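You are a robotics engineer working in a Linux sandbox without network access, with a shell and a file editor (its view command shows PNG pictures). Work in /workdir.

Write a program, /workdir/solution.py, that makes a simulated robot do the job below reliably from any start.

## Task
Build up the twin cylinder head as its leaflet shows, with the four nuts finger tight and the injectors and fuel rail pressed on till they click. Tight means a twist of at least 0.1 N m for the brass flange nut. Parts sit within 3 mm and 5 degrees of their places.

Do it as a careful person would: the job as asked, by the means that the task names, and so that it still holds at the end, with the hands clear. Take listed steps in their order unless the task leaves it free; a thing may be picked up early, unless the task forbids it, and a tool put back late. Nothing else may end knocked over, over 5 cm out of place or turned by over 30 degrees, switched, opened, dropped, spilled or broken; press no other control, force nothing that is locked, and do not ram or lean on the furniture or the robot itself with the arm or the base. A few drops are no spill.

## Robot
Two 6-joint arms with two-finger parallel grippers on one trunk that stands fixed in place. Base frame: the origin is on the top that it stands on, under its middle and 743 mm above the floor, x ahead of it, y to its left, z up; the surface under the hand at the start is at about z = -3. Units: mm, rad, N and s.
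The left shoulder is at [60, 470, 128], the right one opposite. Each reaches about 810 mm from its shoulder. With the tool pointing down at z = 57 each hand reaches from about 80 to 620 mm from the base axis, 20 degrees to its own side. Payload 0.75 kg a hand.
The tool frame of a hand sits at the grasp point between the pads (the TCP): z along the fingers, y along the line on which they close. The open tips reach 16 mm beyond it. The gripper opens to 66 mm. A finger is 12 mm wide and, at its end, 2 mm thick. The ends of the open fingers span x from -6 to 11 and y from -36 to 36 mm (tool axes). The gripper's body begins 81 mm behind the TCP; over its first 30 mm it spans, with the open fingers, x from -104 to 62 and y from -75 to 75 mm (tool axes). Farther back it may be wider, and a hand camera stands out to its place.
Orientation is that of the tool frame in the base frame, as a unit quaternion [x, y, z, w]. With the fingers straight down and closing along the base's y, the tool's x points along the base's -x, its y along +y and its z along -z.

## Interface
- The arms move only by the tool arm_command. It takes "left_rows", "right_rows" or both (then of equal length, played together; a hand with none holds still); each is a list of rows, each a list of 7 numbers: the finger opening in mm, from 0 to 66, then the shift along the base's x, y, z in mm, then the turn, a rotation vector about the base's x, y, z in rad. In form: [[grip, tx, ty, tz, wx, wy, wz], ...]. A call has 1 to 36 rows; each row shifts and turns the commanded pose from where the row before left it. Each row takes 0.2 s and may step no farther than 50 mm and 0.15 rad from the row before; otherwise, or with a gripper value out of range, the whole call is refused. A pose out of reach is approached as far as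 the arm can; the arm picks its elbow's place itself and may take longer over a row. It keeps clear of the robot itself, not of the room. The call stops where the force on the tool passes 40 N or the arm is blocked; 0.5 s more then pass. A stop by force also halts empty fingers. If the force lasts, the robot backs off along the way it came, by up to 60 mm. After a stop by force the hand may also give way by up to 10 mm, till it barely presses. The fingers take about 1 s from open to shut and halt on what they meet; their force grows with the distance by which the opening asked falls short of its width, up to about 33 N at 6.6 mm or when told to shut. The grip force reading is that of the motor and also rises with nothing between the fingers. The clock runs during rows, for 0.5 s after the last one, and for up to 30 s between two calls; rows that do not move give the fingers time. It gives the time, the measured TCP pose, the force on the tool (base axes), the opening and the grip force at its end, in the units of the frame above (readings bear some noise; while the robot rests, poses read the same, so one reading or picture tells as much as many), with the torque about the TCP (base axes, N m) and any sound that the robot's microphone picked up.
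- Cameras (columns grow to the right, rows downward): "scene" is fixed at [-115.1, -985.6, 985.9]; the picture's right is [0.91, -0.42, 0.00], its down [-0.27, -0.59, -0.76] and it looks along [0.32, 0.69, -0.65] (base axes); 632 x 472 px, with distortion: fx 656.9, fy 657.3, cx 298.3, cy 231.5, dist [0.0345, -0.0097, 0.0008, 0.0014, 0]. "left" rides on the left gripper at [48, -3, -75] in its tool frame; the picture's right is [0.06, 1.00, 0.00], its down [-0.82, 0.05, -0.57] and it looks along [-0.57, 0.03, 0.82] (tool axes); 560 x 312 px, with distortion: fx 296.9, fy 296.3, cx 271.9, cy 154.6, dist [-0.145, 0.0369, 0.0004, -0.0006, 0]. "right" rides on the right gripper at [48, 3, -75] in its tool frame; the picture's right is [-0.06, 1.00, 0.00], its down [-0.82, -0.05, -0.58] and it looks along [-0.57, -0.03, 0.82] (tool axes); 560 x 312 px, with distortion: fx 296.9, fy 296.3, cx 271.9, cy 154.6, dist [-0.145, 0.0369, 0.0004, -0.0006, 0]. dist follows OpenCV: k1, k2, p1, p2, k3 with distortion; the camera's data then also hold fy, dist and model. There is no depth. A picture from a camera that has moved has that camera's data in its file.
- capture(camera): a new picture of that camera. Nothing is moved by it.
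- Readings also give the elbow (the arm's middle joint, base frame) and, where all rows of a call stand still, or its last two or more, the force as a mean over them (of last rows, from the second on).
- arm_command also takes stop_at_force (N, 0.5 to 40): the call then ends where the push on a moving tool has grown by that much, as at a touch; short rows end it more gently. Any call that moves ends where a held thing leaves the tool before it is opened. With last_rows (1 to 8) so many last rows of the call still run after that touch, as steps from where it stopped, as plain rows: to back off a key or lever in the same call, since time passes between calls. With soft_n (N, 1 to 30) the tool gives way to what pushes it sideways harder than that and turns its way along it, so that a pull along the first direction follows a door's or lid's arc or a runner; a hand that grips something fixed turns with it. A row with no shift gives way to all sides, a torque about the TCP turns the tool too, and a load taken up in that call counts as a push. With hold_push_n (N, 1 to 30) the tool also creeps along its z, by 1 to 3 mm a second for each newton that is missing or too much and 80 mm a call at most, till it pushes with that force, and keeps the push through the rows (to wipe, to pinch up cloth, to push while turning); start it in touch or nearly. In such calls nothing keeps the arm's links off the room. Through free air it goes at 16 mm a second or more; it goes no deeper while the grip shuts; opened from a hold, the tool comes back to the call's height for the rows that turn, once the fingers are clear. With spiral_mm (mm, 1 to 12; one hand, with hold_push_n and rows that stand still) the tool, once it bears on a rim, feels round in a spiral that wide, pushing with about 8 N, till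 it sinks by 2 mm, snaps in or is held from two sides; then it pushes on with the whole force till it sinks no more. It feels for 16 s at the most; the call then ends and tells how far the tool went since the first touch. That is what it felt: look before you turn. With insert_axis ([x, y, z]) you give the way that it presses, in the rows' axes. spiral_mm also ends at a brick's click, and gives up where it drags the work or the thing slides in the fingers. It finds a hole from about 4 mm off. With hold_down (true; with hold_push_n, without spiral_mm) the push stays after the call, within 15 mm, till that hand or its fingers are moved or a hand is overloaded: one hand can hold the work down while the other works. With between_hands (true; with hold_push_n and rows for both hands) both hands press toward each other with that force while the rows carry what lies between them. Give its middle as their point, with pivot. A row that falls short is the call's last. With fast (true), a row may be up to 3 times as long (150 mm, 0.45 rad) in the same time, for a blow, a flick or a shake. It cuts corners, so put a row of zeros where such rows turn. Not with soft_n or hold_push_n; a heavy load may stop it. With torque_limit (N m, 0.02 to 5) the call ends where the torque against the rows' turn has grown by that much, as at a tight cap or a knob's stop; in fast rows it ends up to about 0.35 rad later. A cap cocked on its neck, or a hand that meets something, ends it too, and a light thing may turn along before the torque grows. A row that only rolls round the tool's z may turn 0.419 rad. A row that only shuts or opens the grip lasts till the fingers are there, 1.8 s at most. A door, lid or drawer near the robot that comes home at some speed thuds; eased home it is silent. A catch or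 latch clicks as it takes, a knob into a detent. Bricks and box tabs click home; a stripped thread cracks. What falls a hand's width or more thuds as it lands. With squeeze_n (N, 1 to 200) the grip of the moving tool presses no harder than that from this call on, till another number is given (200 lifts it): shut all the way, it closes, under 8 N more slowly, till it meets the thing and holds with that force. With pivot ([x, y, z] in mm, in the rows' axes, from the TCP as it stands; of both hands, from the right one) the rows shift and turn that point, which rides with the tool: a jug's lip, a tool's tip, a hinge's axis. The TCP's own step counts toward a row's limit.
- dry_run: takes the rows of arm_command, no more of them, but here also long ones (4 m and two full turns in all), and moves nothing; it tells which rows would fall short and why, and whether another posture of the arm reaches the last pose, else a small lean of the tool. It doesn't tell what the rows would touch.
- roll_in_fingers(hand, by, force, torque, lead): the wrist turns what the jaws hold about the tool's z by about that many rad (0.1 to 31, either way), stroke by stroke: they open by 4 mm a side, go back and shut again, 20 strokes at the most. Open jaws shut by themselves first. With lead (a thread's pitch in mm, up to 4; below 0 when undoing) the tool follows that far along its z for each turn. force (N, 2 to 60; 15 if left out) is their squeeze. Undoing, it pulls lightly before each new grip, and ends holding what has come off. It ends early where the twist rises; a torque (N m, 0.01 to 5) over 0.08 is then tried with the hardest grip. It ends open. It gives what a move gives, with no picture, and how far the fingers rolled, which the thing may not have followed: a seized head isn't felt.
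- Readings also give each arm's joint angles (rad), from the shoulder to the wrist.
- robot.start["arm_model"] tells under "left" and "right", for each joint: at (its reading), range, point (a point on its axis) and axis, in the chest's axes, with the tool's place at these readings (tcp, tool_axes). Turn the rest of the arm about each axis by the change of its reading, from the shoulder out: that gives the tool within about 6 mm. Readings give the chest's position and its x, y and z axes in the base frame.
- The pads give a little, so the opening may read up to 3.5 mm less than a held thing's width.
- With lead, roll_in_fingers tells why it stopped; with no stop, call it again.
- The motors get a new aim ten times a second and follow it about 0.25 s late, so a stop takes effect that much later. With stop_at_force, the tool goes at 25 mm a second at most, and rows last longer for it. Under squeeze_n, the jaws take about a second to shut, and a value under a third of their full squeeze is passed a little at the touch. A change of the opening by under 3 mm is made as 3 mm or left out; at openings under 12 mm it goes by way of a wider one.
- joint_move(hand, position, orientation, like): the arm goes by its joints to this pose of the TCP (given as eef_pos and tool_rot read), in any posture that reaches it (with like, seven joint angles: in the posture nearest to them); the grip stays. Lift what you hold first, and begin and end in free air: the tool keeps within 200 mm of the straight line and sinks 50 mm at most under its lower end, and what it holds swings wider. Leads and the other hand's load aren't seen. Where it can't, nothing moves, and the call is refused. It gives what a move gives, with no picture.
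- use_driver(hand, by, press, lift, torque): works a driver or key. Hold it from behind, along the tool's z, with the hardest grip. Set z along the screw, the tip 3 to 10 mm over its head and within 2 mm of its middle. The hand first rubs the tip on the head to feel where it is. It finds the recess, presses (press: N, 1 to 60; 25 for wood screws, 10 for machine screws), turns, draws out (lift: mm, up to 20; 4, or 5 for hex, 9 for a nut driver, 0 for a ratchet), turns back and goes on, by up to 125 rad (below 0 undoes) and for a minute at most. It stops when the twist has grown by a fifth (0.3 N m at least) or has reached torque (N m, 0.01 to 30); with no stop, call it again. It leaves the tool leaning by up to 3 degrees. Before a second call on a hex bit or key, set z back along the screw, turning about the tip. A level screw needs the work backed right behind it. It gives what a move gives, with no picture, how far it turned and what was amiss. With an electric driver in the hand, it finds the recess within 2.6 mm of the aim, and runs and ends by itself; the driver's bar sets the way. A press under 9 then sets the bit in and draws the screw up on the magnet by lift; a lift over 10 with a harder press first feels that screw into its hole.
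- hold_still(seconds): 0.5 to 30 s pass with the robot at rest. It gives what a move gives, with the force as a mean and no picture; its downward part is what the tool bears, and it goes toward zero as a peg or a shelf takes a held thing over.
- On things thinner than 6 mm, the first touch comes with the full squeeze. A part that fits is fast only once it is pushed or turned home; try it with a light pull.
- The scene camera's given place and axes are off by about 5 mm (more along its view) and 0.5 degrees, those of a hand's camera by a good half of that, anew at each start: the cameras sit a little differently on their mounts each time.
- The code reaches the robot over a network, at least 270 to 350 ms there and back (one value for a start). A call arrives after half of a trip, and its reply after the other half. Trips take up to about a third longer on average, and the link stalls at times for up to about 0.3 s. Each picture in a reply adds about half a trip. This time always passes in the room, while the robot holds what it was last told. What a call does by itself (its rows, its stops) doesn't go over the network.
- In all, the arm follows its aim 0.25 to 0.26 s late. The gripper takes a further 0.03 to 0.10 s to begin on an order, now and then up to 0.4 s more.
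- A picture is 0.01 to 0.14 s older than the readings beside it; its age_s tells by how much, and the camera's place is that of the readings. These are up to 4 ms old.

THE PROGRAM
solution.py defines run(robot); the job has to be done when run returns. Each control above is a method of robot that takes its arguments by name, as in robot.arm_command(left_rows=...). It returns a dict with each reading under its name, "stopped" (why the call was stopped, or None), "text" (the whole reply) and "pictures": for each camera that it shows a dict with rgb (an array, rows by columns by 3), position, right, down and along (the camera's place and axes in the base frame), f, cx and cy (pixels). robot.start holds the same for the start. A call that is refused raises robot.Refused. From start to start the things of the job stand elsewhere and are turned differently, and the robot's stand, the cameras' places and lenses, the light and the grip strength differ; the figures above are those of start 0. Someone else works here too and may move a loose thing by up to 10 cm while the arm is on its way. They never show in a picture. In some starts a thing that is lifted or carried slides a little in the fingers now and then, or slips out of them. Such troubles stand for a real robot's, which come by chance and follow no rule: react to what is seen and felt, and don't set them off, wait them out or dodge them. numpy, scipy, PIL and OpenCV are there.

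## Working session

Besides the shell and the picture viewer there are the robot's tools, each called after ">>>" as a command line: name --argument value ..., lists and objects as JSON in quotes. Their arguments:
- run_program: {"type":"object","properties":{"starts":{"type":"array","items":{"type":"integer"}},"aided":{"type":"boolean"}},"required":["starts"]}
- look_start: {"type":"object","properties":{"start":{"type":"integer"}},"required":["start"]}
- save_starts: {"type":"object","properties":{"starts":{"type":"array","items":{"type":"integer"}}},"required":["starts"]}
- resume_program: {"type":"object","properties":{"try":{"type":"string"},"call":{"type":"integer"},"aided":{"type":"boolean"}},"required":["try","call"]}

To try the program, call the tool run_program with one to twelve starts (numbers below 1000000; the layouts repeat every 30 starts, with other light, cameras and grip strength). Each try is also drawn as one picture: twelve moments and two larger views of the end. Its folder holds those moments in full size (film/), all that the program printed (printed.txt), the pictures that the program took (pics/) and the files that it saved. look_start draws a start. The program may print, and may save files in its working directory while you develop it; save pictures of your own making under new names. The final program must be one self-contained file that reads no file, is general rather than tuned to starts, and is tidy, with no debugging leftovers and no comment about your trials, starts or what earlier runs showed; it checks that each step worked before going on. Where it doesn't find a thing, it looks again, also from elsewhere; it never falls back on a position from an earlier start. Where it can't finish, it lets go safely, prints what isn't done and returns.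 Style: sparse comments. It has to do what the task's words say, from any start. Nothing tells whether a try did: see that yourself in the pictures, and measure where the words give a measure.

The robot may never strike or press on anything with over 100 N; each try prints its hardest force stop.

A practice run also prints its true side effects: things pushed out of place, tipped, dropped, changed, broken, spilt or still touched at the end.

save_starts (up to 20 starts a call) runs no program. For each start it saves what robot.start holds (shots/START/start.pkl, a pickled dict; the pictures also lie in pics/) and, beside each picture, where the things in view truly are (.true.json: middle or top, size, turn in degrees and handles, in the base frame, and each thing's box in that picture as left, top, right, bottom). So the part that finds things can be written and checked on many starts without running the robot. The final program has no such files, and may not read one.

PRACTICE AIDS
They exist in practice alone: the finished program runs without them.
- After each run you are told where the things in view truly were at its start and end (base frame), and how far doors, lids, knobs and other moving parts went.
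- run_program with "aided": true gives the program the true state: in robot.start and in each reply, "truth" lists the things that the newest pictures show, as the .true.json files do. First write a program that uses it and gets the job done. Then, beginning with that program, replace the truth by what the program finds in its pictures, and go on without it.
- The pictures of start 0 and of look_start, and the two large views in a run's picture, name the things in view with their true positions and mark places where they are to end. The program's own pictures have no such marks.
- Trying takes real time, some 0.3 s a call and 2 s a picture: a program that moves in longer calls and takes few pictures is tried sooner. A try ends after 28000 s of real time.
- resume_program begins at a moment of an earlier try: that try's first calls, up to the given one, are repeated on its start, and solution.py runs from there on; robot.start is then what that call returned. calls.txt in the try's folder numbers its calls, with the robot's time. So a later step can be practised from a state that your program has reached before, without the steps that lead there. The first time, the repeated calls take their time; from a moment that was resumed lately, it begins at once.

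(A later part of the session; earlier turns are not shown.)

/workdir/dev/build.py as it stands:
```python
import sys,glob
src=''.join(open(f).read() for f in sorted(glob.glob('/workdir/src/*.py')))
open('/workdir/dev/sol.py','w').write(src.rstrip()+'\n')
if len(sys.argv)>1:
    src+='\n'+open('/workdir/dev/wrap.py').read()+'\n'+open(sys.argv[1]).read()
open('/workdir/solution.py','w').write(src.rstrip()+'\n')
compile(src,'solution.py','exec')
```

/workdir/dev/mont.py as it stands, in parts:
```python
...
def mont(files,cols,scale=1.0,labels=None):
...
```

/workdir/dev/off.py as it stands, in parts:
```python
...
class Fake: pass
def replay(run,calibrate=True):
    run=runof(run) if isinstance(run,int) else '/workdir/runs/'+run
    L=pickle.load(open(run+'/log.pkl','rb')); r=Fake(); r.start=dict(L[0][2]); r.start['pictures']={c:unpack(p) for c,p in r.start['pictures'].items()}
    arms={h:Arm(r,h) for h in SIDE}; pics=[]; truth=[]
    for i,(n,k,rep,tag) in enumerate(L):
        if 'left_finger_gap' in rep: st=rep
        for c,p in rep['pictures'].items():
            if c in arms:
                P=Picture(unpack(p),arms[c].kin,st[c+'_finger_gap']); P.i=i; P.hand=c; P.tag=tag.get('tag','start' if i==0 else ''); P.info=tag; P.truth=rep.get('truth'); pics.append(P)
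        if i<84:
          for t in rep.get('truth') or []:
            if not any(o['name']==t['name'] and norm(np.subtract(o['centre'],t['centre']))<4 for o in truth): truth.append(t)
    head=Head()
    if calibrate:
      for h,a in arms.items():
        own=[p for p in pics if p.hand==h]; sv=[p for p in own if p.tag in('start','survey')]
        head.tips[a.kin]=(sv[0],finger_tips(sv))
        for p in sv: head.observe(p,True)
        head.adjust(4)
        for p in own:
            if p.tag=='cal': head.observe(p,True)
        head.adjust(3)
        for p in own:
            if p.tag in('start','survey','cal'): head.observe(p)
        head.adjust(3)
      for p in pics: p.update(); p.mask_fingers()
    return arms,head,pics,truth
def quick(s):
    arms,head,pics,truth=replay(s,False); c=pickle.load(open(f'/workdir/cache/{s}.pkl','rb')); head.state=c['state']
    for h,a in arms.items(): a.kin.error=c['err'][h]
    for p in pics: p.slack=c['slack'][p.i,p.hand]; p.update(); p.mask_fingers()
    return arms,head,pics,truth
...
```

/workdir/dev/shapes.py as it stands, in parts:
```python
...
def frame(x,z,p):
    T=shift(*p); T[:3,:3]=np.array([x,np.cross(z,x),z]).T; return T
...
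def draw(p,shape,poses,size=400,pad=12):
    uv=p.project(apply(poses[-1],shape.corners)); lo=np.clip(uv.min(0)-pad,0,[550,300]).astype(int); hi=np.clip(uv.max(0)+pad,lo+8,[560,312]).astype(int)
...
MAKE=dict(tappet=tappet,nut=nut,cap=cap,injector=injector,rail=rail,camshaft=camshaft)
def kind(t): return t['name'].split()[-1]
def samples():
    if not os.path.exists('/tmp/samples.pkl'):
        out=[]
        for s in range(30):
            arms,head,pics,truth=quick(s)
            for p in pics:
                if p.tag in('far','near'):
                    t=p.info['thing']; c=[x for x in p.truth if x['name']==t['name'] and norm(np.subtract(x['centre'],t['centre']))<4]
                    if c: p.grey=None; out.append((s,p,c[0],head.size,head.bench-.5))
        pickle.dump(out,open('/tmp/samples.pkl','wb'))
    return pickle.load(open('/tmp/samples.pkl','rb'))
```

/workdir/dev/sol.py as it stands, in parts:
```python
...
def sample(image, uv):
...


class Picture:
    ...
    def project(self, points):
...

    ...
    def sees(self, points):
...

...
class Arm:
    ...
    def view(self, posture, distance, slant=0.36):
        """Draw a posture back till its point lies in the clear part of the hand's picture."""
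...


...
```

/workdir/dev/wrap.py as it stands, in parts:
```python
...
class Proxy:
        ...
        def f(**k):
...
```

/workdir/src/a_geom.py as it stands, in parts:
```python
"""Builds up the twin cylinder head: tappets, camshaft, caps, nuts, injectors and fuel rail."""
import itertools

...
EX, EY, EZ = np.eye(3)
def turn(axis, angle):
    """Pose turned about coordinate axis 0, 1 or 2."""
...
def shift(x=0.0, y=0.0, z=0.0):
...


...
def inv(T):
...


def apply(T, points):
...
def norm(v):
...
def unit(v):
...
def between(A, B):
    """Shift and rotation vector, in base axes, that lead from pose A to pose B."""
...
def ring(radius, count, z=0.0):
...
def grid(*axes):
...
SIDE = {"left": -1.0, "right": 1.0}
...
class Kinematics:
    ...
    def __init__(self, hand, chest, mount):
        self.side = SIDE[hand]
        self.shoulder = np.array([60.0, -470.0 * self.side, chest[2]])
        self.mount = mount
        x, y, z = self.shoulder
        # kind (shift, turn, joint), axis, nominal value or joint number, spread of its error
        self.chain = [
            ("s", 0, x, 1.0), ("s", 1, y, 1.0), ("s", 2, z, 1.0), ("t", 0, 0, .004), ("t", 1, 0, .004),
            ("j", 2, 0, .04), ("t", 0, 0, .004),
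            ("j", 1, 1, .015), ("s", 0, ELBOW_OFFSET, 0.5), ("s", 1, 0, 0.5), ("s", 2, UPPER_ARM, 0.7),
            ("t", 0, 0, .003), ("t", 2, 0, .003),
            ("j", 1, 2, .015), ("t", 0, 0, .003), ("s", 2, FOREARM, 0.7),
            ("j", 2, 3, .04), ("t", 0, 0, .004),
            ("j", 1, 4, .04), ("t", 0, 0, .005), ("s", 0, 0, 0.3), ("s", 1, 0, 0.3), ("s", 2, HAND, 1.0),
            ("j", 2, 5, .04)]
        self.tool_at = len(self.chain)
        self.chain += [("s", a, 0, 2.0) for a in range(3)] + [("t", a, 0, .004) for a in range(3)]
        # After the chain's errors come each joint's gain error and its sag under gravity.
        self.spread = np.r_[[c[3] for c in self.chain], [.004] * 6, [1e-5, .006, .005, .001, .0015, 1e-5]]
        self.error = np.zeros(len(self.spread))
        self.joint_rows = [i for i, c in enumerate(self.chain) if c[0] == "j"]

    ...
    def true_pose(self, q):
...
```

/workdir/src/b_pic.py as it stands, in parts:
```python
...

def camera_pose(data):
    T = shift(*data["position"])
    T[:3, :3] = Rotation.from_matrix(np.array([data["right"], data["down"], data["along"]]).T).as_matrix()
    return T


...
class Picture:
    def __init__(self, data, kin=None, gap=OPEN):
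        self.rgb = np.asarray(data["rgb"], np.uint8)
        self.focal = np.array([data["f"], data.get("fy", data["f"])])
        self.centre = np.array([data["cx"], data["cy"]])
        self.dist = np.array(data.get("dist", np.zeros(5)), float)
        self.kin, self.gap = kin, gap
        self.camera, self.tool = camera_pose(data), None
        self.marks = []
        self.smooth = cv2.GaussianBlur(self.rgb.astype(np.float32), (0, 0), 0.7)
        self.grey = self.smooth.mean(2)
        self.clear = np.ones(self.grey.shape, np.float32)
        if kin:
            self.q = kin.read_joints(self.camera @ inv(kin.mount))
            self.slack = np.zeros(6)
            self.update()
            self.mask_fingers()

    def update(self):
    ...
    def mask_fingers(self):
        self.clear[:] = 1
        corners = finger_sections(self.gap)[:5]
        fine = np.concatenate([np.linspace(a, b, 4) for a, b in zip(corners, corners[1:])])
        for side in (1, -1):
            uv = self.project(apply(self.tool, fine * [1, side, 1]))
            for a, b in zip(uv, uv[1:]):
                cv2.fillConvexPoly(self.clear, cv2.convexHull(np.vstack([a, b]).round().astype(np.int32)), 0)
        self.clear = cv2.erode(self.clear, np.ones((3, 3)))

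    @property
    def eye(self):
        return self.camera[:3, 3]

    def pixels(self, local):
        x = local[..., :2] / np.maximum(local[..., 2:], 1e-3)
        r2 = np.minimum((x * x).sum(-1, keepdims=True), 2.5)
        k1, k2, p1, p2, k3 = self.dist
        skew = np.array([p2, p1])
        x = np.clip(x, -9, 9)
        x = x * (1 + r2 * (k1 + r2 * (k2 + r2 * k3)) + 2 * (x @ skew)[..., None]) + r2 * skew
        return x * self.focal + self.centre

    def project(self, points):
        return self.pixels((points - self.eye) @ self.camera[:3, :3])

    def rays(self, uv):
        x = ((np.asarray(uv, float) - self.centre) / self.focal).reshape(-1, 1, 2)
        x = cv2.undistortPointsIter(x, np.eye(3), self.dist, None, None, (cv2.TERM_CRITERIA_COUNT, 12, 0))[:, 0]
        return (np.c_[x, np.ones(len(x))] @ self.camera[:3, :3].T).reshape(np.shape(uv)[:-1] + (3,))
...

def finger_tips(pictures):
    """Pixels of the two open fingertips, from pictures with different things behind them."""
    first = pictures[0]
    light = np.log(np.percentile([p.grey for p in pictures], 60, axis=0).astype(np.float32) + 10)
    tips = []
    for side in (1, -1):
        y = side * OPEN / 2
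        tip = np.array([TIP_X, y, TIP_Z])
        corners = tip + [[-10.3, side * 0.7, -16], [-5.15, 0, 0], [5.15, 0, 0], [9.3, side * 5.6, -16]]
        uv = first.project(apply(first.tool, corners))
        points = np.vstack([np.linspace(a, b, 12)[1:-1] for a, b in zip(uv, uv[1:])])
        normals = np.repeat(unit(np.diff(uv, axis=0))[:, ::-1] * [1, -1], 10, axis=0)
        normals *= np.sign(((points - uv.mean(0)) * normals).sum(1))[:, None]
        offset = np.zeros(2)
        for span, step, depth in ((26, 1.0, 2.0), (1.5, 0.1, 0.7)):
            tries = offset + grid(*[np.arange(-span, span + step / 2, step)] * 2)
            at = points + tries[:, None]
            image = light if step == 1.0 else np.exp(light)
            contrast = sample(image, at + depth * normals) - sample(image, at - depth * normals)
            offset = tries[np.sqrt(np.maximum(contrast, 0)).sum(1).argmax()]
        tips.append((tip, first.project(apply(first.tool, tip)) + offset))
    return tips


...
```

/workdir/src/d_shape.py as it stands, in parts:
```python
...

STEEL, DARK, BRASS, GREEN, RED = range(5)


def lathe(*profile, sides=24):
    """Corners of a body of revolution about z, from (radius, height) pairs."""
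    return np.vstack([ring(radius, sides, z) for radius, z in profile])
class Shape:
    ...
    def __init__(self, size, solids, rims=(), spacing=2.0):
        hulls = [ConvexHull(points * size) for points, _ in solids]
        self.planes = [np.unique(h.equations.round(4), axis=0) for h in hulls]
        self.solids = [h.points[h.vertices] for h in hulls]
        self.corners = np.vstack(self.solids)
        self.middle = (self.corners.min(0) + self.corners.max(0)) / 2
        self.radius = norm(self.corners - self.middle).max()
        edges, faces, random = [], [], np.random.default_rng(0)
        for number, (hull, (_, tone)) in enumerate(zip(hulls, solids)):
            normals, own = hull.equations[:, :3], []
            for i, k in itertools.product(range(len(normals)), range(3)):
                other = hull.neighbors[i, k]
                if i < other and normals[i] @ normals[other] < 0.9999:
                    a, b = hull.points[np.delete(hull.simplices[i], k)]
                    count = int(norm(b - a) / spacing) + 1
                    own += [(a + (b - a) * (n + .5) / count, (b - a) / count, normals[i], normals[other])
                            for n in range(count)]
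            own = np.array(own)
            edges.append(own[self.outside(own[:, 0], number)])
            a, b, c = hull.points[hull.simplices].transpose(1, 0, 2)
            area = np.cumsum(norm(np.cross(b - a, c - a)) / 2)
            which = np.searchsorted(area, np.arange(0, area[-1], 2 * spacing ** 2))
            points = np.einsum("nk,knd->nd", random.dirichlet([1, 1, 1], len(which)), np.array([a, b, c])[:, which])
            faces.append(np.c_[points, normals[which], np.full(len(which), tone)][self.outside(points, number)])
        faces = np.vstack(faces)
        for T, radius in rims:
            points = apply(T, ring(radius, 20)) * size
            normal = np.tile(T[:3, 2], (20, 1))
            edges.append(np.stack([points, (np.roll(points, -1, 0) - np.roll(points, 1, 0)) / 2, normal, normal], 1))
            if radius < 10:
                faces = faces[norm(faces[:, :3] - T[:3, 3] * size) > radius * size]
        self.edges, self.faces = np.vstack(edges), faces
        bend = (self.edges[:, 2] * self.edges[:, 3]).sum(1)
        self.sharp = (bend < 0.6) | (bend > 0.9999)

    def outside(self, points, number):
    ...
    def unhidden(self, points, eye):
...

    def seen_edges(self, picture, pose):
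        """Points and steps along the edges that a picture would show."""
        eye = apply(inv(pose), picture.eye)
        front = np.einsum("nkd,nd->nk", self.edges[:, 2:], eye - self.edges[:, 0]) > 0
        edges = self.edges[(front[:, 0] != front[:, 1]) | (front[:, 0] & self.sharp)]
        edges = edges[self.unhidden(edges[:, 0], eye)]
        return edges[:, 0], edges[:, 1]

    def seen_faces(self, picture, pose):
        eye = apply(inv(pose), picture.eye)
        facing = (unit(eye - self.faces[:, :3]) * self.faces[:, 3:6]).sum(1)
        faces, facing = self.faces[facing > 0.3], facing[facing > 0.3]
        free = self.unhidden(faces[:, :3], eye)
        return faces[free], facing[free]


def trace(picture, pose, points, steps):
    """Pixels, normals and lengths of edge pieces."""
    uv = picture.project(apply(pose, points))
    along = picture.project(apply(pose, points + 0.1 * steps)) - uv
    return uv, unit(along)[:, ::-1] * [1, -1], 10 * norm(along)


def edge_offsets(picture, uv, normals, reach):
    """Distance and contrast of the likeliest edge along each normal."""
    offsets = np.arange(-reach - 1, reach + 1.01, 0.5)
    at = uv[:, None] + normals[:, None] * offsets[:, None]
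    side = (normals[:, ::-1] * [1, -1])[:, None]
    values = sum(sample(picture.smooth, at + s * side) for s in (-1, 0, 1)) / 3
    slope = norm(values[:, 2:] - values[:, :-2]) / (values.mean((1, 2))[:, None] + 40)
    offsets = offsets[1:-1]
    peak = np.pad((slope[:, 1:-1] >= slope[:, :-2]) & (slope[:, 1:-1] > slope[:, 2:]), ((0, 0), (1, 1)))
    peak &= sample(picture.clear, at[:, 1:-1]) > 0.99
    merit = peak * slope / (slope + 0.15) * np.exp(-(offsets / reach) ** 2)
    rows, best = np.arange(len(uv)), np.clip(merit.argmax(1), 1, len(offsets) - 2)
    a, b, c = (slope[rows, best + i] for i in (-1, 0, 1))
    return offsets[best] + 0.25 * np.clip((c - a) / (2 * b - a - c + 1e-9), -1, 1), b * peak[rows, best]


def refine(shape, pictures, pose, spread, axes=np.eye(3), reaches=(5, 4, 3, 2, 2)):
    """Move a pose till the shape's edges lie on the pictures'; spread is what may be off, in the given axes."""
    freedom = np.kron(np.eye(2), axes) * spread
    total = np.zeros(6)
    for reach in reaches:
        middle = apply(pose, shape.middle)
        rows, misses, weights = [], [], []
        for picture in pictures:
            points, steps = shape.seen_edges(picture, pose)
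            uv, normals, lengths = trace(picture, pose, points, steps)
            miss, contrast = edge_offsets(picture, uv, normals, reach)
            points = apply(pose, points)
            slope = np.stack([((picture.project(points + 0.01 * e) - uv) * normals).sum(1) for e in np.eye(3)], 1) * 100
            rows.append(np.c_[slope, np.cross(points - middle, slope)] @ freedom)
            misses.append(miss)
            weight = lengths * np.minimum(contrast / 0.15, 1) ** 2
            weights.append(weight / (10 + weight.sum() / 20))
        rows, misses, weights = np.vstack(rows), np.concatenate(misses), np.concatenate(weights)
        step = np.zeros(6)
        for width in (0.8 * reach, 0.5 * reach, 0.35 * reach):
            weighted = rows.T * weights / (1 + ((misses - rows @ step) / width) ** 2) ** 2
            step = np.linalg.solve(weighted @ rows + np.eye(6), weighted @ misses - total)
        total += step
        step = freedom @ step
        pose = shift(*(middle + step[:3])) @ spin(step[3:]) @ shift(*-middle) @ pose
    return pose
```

View /workdir/v/a.jpg

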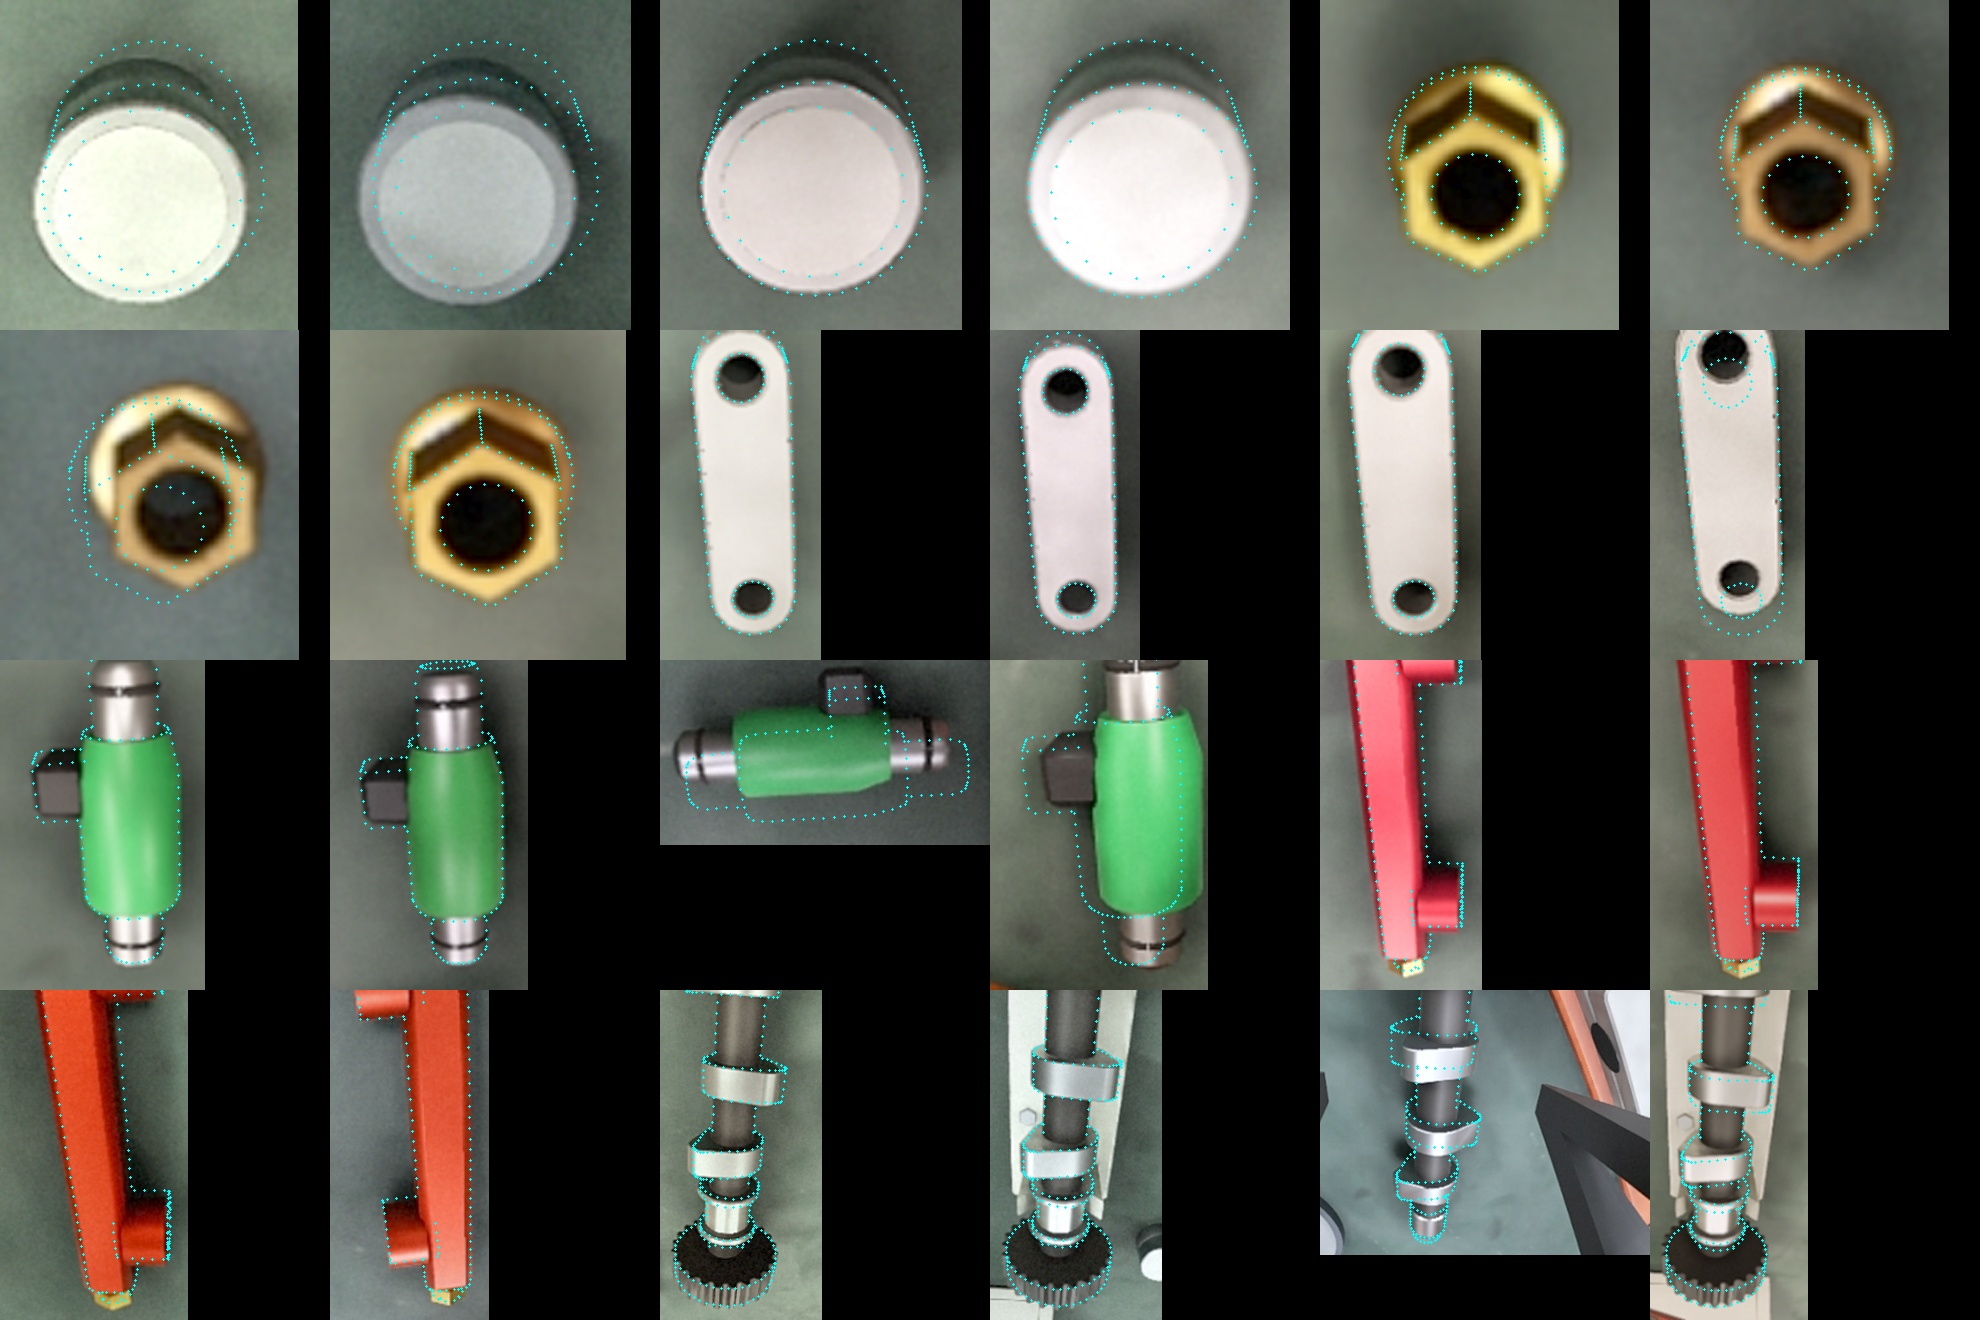

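```bash
cd /workdir && cat > /tmp/a.py <<'E'
import sys,time; sys.path.insert(0,'dev')
from shapes import *
ims=[]
for s in range(0,30):
    arms,head,pics,truth=quick(s)
    o=[]
    for h in SIDE:
        G=grid(np.arange(100,520,15),np.arange(-500,320,15),[head.bench]); V=[];med=[]
        for p in pics:
            if p.hand==h and p.tag=='survey':
                v=sample(p.smooth,p.project(G))[p.sees(G)]; V.append(v)
                if len(v)>100: med.append(np.median(v[:,1]))
        V=np.log(np.vstack(V)+10); m=np.median(V-V[:,1:2],0); o.append((np.exp(np.median(V,0)).round().astype(int)-10,m[[0,2]],int(min(med)),int(max(med))))
    if s%2: print(s,*o[0],'|',*o[1])
    if s in(1,6,8,13,22,27):
        sv=[p for p in pics if p.tag=='survey']; ims+=[sv[i].rgb[...,::-1].copy() for i in (6,9,14,12)]
cv2.imwrite('v/a.jpg',mont(ims,4,.85))
E
python3 /tmp/a.py
```

```text
1 [76 92 80] [-0.17 -0.1 ] 79 104 | [103 108  99] [-0.05 -0.07] 100 117
3 [126 132 117] [-0.04 -0.1 ] 122 141 | [116 117  98] [-0.03 -0.16] 109 121
5 [112 124 100] [-0.03 -0.18] 113 134 | [109 126 104] [-0.16 -0.17] 107 144
7 [104 110  86] [ 0.   -0.21] 86 120 | [ 96 125 103] [-0.27 -0.18] 110 142
9 [ 99 101  90] [-0.02 -0.1 ] 95 107 | [126 136 120] [-0.09 -0.11] 120 153
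11 [71 76 60] [-0.06 -0.2 ] 69 81 | [82 98 83] [-0.2  -0.14] 87 107
13 [ 97 105  87] [-0.07 -0.17] 97 122 | [85 96 89] [-0.12 -0.06] 86 103
15 [74 96 83] [-0.22 -0.12] 85 110 | [111 120  98] [-0.09 -0.18] 99 134
17 [68 83 65] [-0.17 -0.21] 78 91 | [79 85 71] [-0.07 -0.16] 75 90
19 [ 86 107  89] [-0.21 -0.17] 96 116 | [90 98 79] [-0.09 -0.18] 84 107
21 [ 93 117  90] [-0.21 -0.22] 97 128 | [79 95 75] [-0.17 -0.2 ] 85 106
23 [ 99 104  90] [-0.05 -0.12] 96 125 | [ 88 104  85] [-0.17 -0.18] 95 115
25 [ 90 101  93] [-0.12 -0.07] 87 113 | [87 95 82] [-0.09 -0.12] 81 104
27 [105 116 107] [-0.09 -0.07] 100 128 | [106 116  92] [-0.1  -0.21] 93 122
29 [119 115 106] [ 0.03 -0.07] 108 129 | [83 91 74] [-0.1  -0.18] 78 109
```

View /workdir/v/a.jpg

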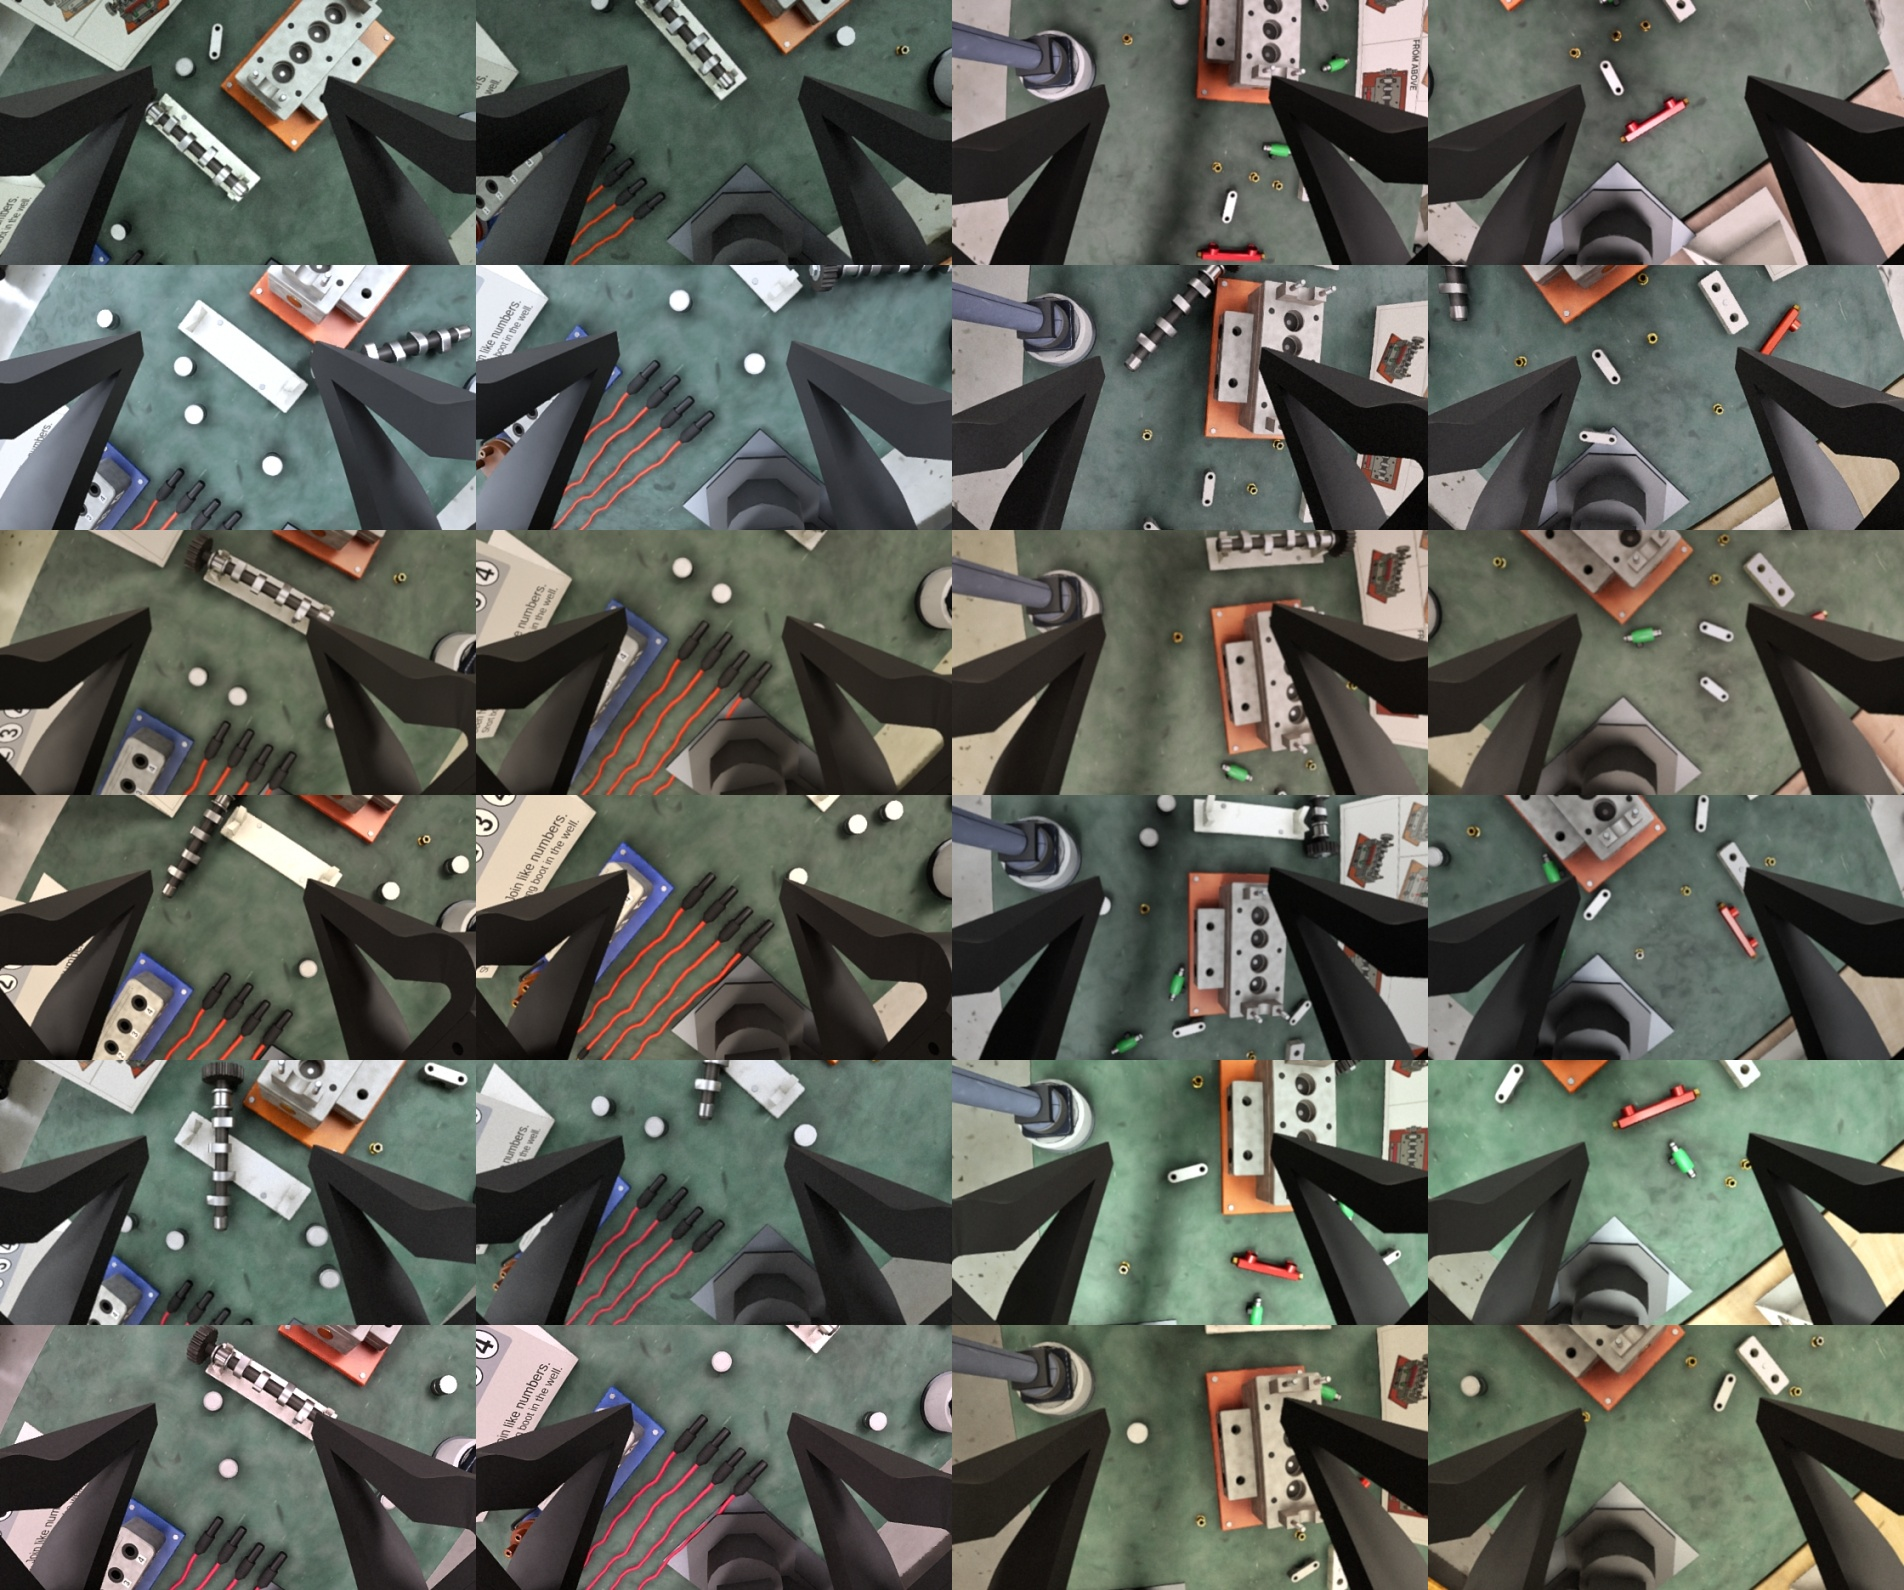

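```bash
cd /workdir && python3 - <<'E'
import re
s=open('src/d_shape.py').read()
s=s.replace("STEEL, DARK, BRASS, GREEN, RED = range(5)\n\n\n","")
s=s.replace("edges, faces, random = [], [], np.random.default_rng(0)","edges, tones, faces, random = [], [], [], np.random.default_rng(0)")
s=s.replace("            edges.append(own[self.outside(own[:, 0], number)])\n","            edges.append(own[self.outside(own[:, 0], number)])\n            tones += [tone] * len(edges[-1])\n")
s=s.replace("            if radius < 10:\n","            tones += [DARK] * 20\n            if radius < 10:\n")
s=s.replace("self.edges, self.faces = np.vstack(edges), faces","self.edges, self.tones, self.faces = np.vstack(edges), np.array(tones), faces")
a=s.index("    def seen_edges"); b=s.index("def trace")
s=s[:a]+'''    def seen_edges(self, picture, pose):
        """Points, steps and weights of the edge pieces that a picture would show."""
        eye = apply(inv(pose), picture.eye)
        views = unit(eye - self.edges[:, :1])
        facing = (self.edges[:, 2:] * views).sum(2)
        front = facing > 0
        lit = (front & ((2 * facing[..., None] * self.edges[:, 2:] - views) @ pose[2, :3] > 0.2)).any(1)
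        shown = np.flatnonzero((front[:, 0] != front[:, 1]) | (front[:, 0] & self.sharp))
        shown = shown[self.unhidden(self.edges[shown, 0], eye)]
        return self.edges[shown, 0], self.edges[shown, 1], np.where(lit | (self.tones != STEEL), 1, 0.3)[shown]

    def seen_faces(self, picture, pose):
        """Points, tones and weights of the surface; metal shows its tone only where it mirrors the lights."""
        eye = apply(inv(pose), picture.eye)
        points, normals, tones = self.faces[:, :3], self.faces[:, 3:6], self.faces[:, 6].astype(int)
        views = unit(eye - points)
        facing = (views * normals).sum(1)
        lit = (2 * facing[:, None] * normals - views) @ pose[2, :3] > 0.3
        weights = facing * np.where(lit, 1, np.array([0.02, 0.3, 0.3, 1, 1])[tones]) * np.where(tones == DARK, 0.4, 1)
        shown = np.flatnonzero(facing > 0.3)
        shown = shown[self.unhidden(points[shown], eye)]
        return points[shown], tones[shown], weights[shown]


'''+s[b:]
s=s.replace("points, steps = shape.seen_edges(picture, pose)","points, steps, worth = shape.seen_edges(picture, pose)").replace("weight = lengths * np.min","weight = worth * lengths * np.min")
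s=s.replace("def edge_offsets",'''def agreement(shape, picture, pose, shifts=np.zeros((1, 3)), slack=1, most=400):
    """How well a picture shows the shape at each shifted pose (0 to 1), and what share of it is in view."""
    points, steps, worth = shape.seen_edges(picture, pose)
    _, normals, lengths = trace(picture, pose, points, steps)
    ways = np.round(np.arctan2(normals[:, 1], normals[:, 0]) * WAYS / np.pi).astype(int) % WAYS
    faces, tones, weights = shape.seen_faces(picture, pose)
    maps, shares = evidence(picture, slack), []
    height, width = picture.clear.shape
    for spots, layers, weight in (faces, WAYS + tones, weights), (points, ways, worth * lengths):
        some = np.searchsorted(np.cumsum(weight), (np.arange(most) + 0.5) * weight.sum() / most)
        some, weight = np.unique(some[some < len(spots)], return_counts=True)
        spots = apply(pose, spots[some])
        uv = picture.project(spots)
        slope = np.stack([picture.project(spots + e) - uv for e in np.eye(3)], -1).astype(np.float32)
        u, v = ((uv[:, i, None] + 0.5 + slope[:, i] @ shifts.T).astype(np.int32) for i in (0, 1))
        cells = np.clip(v, 0, height - 1) * width + np.clip(u, 0, width - 1)
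        in_view = weight @ picture.clear.ravel()[cells] / most
        shares.append(weight @ maps.ravel()[cells + layers[some, None] * height * width] / 255 / most
                      / np.maximum(in_view, 0.3))
    return shares[1] * (0.25 + 0.75 * shares[0]), in_view


def edge_offsets''')
s+='''def search(shape, picture, poses, reach, axes=np.eye(3)[:2], keep=1):
    """The likeliest of these poses, each shifted along two axes by up to reach."""
    scale = picture.focal[0] / norm(apply(poses[0], shape.middle) - picture.eye)
    slack = int(np.clip(max(shape.radius / 25, reach / 12) * scale + 0.5, 1, 3))
    pace = 1.2 * slack / scale
    shifts = grid(*[pace * np.arange(-int(reach / pace), int(reach / pace) + 1)] * 2) @ axes
    shifts = shifts[norm(shifts) <= reach]
    found = []
    for pose in poses:
        scores = agreement(shape, picture, pose, shifts, slack, 120)[0] * (1 - 0.05 * (norm(shifts) / reach) ** 2)
        found.append((scores.max(), shift(*shifts[scores.argmax()]) @ pose))
    return [pose for _, pose in sorted(found, key=lambda f: -f[0])[:keep]]


'''
open('src/d_shape.py','w').write(s)
s=open('src/b_pic.py').read()
s=s.replace('''        self.smooth = cv2.GaussianBlur(self.rgb.astype(np.float32), (0, 0), 0.7)
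        self.grey = self.smooth.mean(2)
        self.clear = np.ones(self.grey.shape, np.float32)
''','''        self.clear = np.ones(self.rgb.shape[:2], np.uint8)
''')
s=s.replace('''        self.clear[:] = 1
''','''        self.clear[:] = 0
        self.clear[1:-1, 1:-1] = 1
''')
s=s.replace('''    @property
    def eye''','''    @property
    @functools.lru_cache(4)
    def smooth(self):
        return cv2.GaussianBlur(self.rgb.astype(np.float32), (0, 0), 0.7)

    @property
    @functools.lru_cache(2)
    def grey(self):
        return self.smooth.mean(2)

    @property
    def eye''')
s=s.replace("def camera_pose","STEEL, DARK, BRASS, GREEN, RED = range(5)\nWAYS = 8\n\n\ndef camera_pose")
s=s.replace("def finger_tips",'''def ramp(values, start, end):
    return np.clip((values - start) / (end - start), 0, 1)


@functools.lru_cache(6)
def evidence(picture, slack):
    """Maps (0 to 255) of edges by their direction, then of the tones as they differ from the mat."""
    if slack > 1:
        maps = evidence(picture, 1).copy()
        for layer in maps[:WAYS]:
            layer[:] = cv2.blur(cv2.dilate(layer, np.ones((2 * slack - 1,) * 2)), (3, 3)) * picture.clear
        return maps
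    level = cv2.blur(picture.grey, (7, 7))[..., None] + 40
    gx, gy = (cv2.Sobel(picture.smooth, -1, i, 1 - i) / 8 / level for i in (1, 0))
    xx, xy, yy = (cv2.transform(a * b, np.ones((1, 3))) for a, b in ((gx, gx), (gx, gy), (gy, gy)))
    strength = np.sqrt(xx + yy) + 1e-6
    crest = ramp(strength / cv2.dilate(strength, np.ones((3, 3))), 0.35, 0.8) * ramp(strength, 0.02, 0.12)
    cos, sin = (xx - yy) / strength ** 2, 2 * xy / strength ** 2
    maps = [crest * ramp(float(c) * cos + float(s) * sin, 0.3, 0.8) for c, s, _ in ring(1, WAYS)]
    r, g, b = np.log((picture.smooth + 10) / (picture.kin.mat + 10)).transpose(2, 0, 1)
    maps += [ramp(r, 0.1, 0.35) * ramp(b - g, -0.15, 0) * ramp(r - g, 0.6, 0.45) * ramp(r - g, -0.15, -0.05),
             ramp(g, 0, -0.4) * ramp(r - g, 0.6, 0.45),
             ramp(r - b, 0.15, 0.35) * ramp(b - g, -0.02, -0.12) * ramp(r - g, 0.75, 0.6) * ramp(r - g, -0.05, 0.05),
             ramp(g - np.maximum(r, b), 0.05, 0.2) * ramp(g, -0.5, -0.2),
             ramp(r - g, 0.35, 0.6)]
    return (255 * np.array(maps)).astype(np.uint8) * picture.clear


def finger_tips''')
open('src/b_pic.py','w').write(s)
s=open('src/a_geom.py').read()
s=s.replace("import itertools","import functools\nimport itertools").replace("        self.mount = mount\n","        self.mount = mount\n        self.mat = np.float32([95, 105, 90])  # the mat's colour to this arm's camera\n")
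open('src/a_geom.py','w').write(s)
s=open('dev/off.py').read()
s=s.replace("p.update(); p.mask_fingers()\n    return arms,head,pics,truth\ndef ortho","""p.update(); p.mask_fingers()
    G=grid(np.arange(100,520,15),np.arange(-500,320,15),[head.bench])
    for h,a in arms.items(): a.kin.mat=np.median(np.vstack([sample(p.rgb,p.project(G))[p.sees(G)] for p in pics if p.hand==h and p.tag=='survey']),0).astype(np.float32)
    return arms,head,pics,truth
def ortho""")
open('dev/off.py','w').write(s)
s=open('dev/shapes.py').read().replace("p.grey=None; ","")
open('dev/shapes.py','w').write(s)
E
rm /tmp/samples.pkl; python3 dev/build.py; cat > dev/fitshape.py <<'E'
import sys,time,inspect
from shapes import *
S=samples(); ims=[]
def soft(sh,p,T):
    pts,st,w=sh.seen_edges(p,T); uv,n,l=trace(p,T,pts,st); m,c=edge_offsets(p,uv,n,3); ok=sample(p.clear,uv)>0
    return (w*l*ok*np.minimum(c/.12,1)*np.exp(-m**2/1.5)).sum()/(w*l*ok).sum()
for name in sys.argv[1:]:
    sel=[x for x in S if kind(x[2])==name and (x[1].tag=='near' or name in('camshaft','rail'))][:30]
    P={k:v.default for k,v in inspect.signature(MAKE[name]).parameters.items() if k!='k'}; poses=[]
    spread=[5,5,.7 if name!='camshaft' else 1.5,.15 if name in('camshaft','injector') else .01,.01,.05]
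    ax=lambda T:(frame(T[:3,2],EZ,T[:3,3]) if name=='injector' else frame(unit(T[:3,0]*[1,1,0]),EZ,T[:3,3]))[:3,:3]
    for s,p,t,k,b in sel:
        sh=MAKE[name](k); T=true_pose(t,k,b); T=search(sh,p,[T@turn(0,r) for r in((-.2,0,.2) if name=='camshaft' else(0,))],8)[0]; poses.append(T)
    def total(P):
        base=MAKE[name](1.,**P); out=[]
        for (s,p,t,k,b),T in zip(sel,fit):
            sh=Fake.__new__(Fake); sh=object.__new__(Shape); sh.__dict__=dict(base.__dict__); sh.edges=base.edges*np.array([k,k,1,1])[:,None]; sh.planes=[x*[1,1,1,k] for x in base.planes]
            out.append(soft(sh,p,T))
        return np.mean(out)
    for x in sel: x[1].__class__=type('P',(Picture,),{'smooth':x[1].smooth})
    for step in (1,.6,.3,.15):
        fit=[refine(MAKE[name](k,**P),[p],T,spread,ax(T),(3,2,2)) for (s,p,t,k,b),T in zip(sel,poses)]
        cur=total(P)
        for key in P:
            for sg in (1,-1):
                for n in range(3):
                    Q=dict(P); Q[key]+=sg*step*(5 if key[0]=='a' else 1); v=total(Q)
                    if v>cur+1e-4: P,cur=Q,v
                    else: break
                if n: break
    print(name,round(cur,3),','.join(f'{k}={round(v,2)}' for k,v in P.items()))
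    print(np.mean([between(np.eye(4),inv(true_pose(t,k,b))@F) for (s,p,t,k,b),F in zip(sel,fit)],0))
    if name=='camshaft': print([(t['tilt'],int(np.degrees(np.arctan2(F[2,1],F[2,2])))) for (s,p,t,k,b),F in zip(sel,fit)])
    ims+=[draw(p,MAKE[name](k,**P),[F],330) for (s,p,t,k,b),F in list(zip(sel,fit))[:4]]
cv2.imwrite('/workdir/v/a.jpg',mont(ims,6,1))
E
cd dev; time python3 fitshape.py tappet nut cap injector rail camshaft
```

```text
tappet 0.829 r=15.8,h=24.5,c=-1.5,s=12.7
[-0.13 -0.37 -0.03 -0.   -0.   -0.  ]
nut 0.837 f=8.5,fh=0.75,r=7.2,h=11.7,b=4.45
[-0.1  -0.46 -0.01 -0.   -0.   -0.  ]
cap 0.918 r=8.8,d=22.9,h=18.5,b=4.55,e=22.9
[-1.38 -0.14 -0.    0.   -0.   -0.  ]
injector 0.712 r=10.6,z0=14.5,z1=42.4,z2=50.75,r2=7.9,s=6.6,L=66.15,c0=36.7,c1=47,cx=19,cy=5.35
[ 0.27 -0.04  0.22 -0.    0.   -0.  ]
rail 0.634 L=63.45,w=8,h=8,c=2.8,cr=10.7,cz=-20,ct=-5.85,d=40,br=6.95,bl=70.0
[ 1.52 -0.03 -0.32 -0.   -0.    0.  ]
camshaft 0.645 r=10.45,b=15.6,n=6.15,nd=16.4,w=6.85,a1=45,a2=-52.0,a3=85,a4=-80.75,x1=59.3,x2=21,j=12.3,g0=-140.05,g1=-125.3,gr=30.8,c0=-108.55,c1=-104.4,c2=-84.15,c3=-75.9,cr=15.65,e0=83,e1=108.15,e2=116.0
[ 5.36  1.29  0.24 -0.12  0.   -0.  ]
[(9, -11), (9, -12), (0, -1), (0, -9), (13, -12), (13, -13), (0, 0), (0, -10), (0, -1), (0, -10), (0, -9), (0, -9), (0, -11), (0, 8), (12, -2), (12, -10), (0, -1), (0, 0), (0, -11), (0, -10), (0, -1), (0, -9), (13, -11), (13, -2), (0, -8), (0, -9), (10, -4), (10, -13), (8, 0), (8, 3)]
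real	0m58.245s
user	0m57.736s
sys	0m0.591s
```

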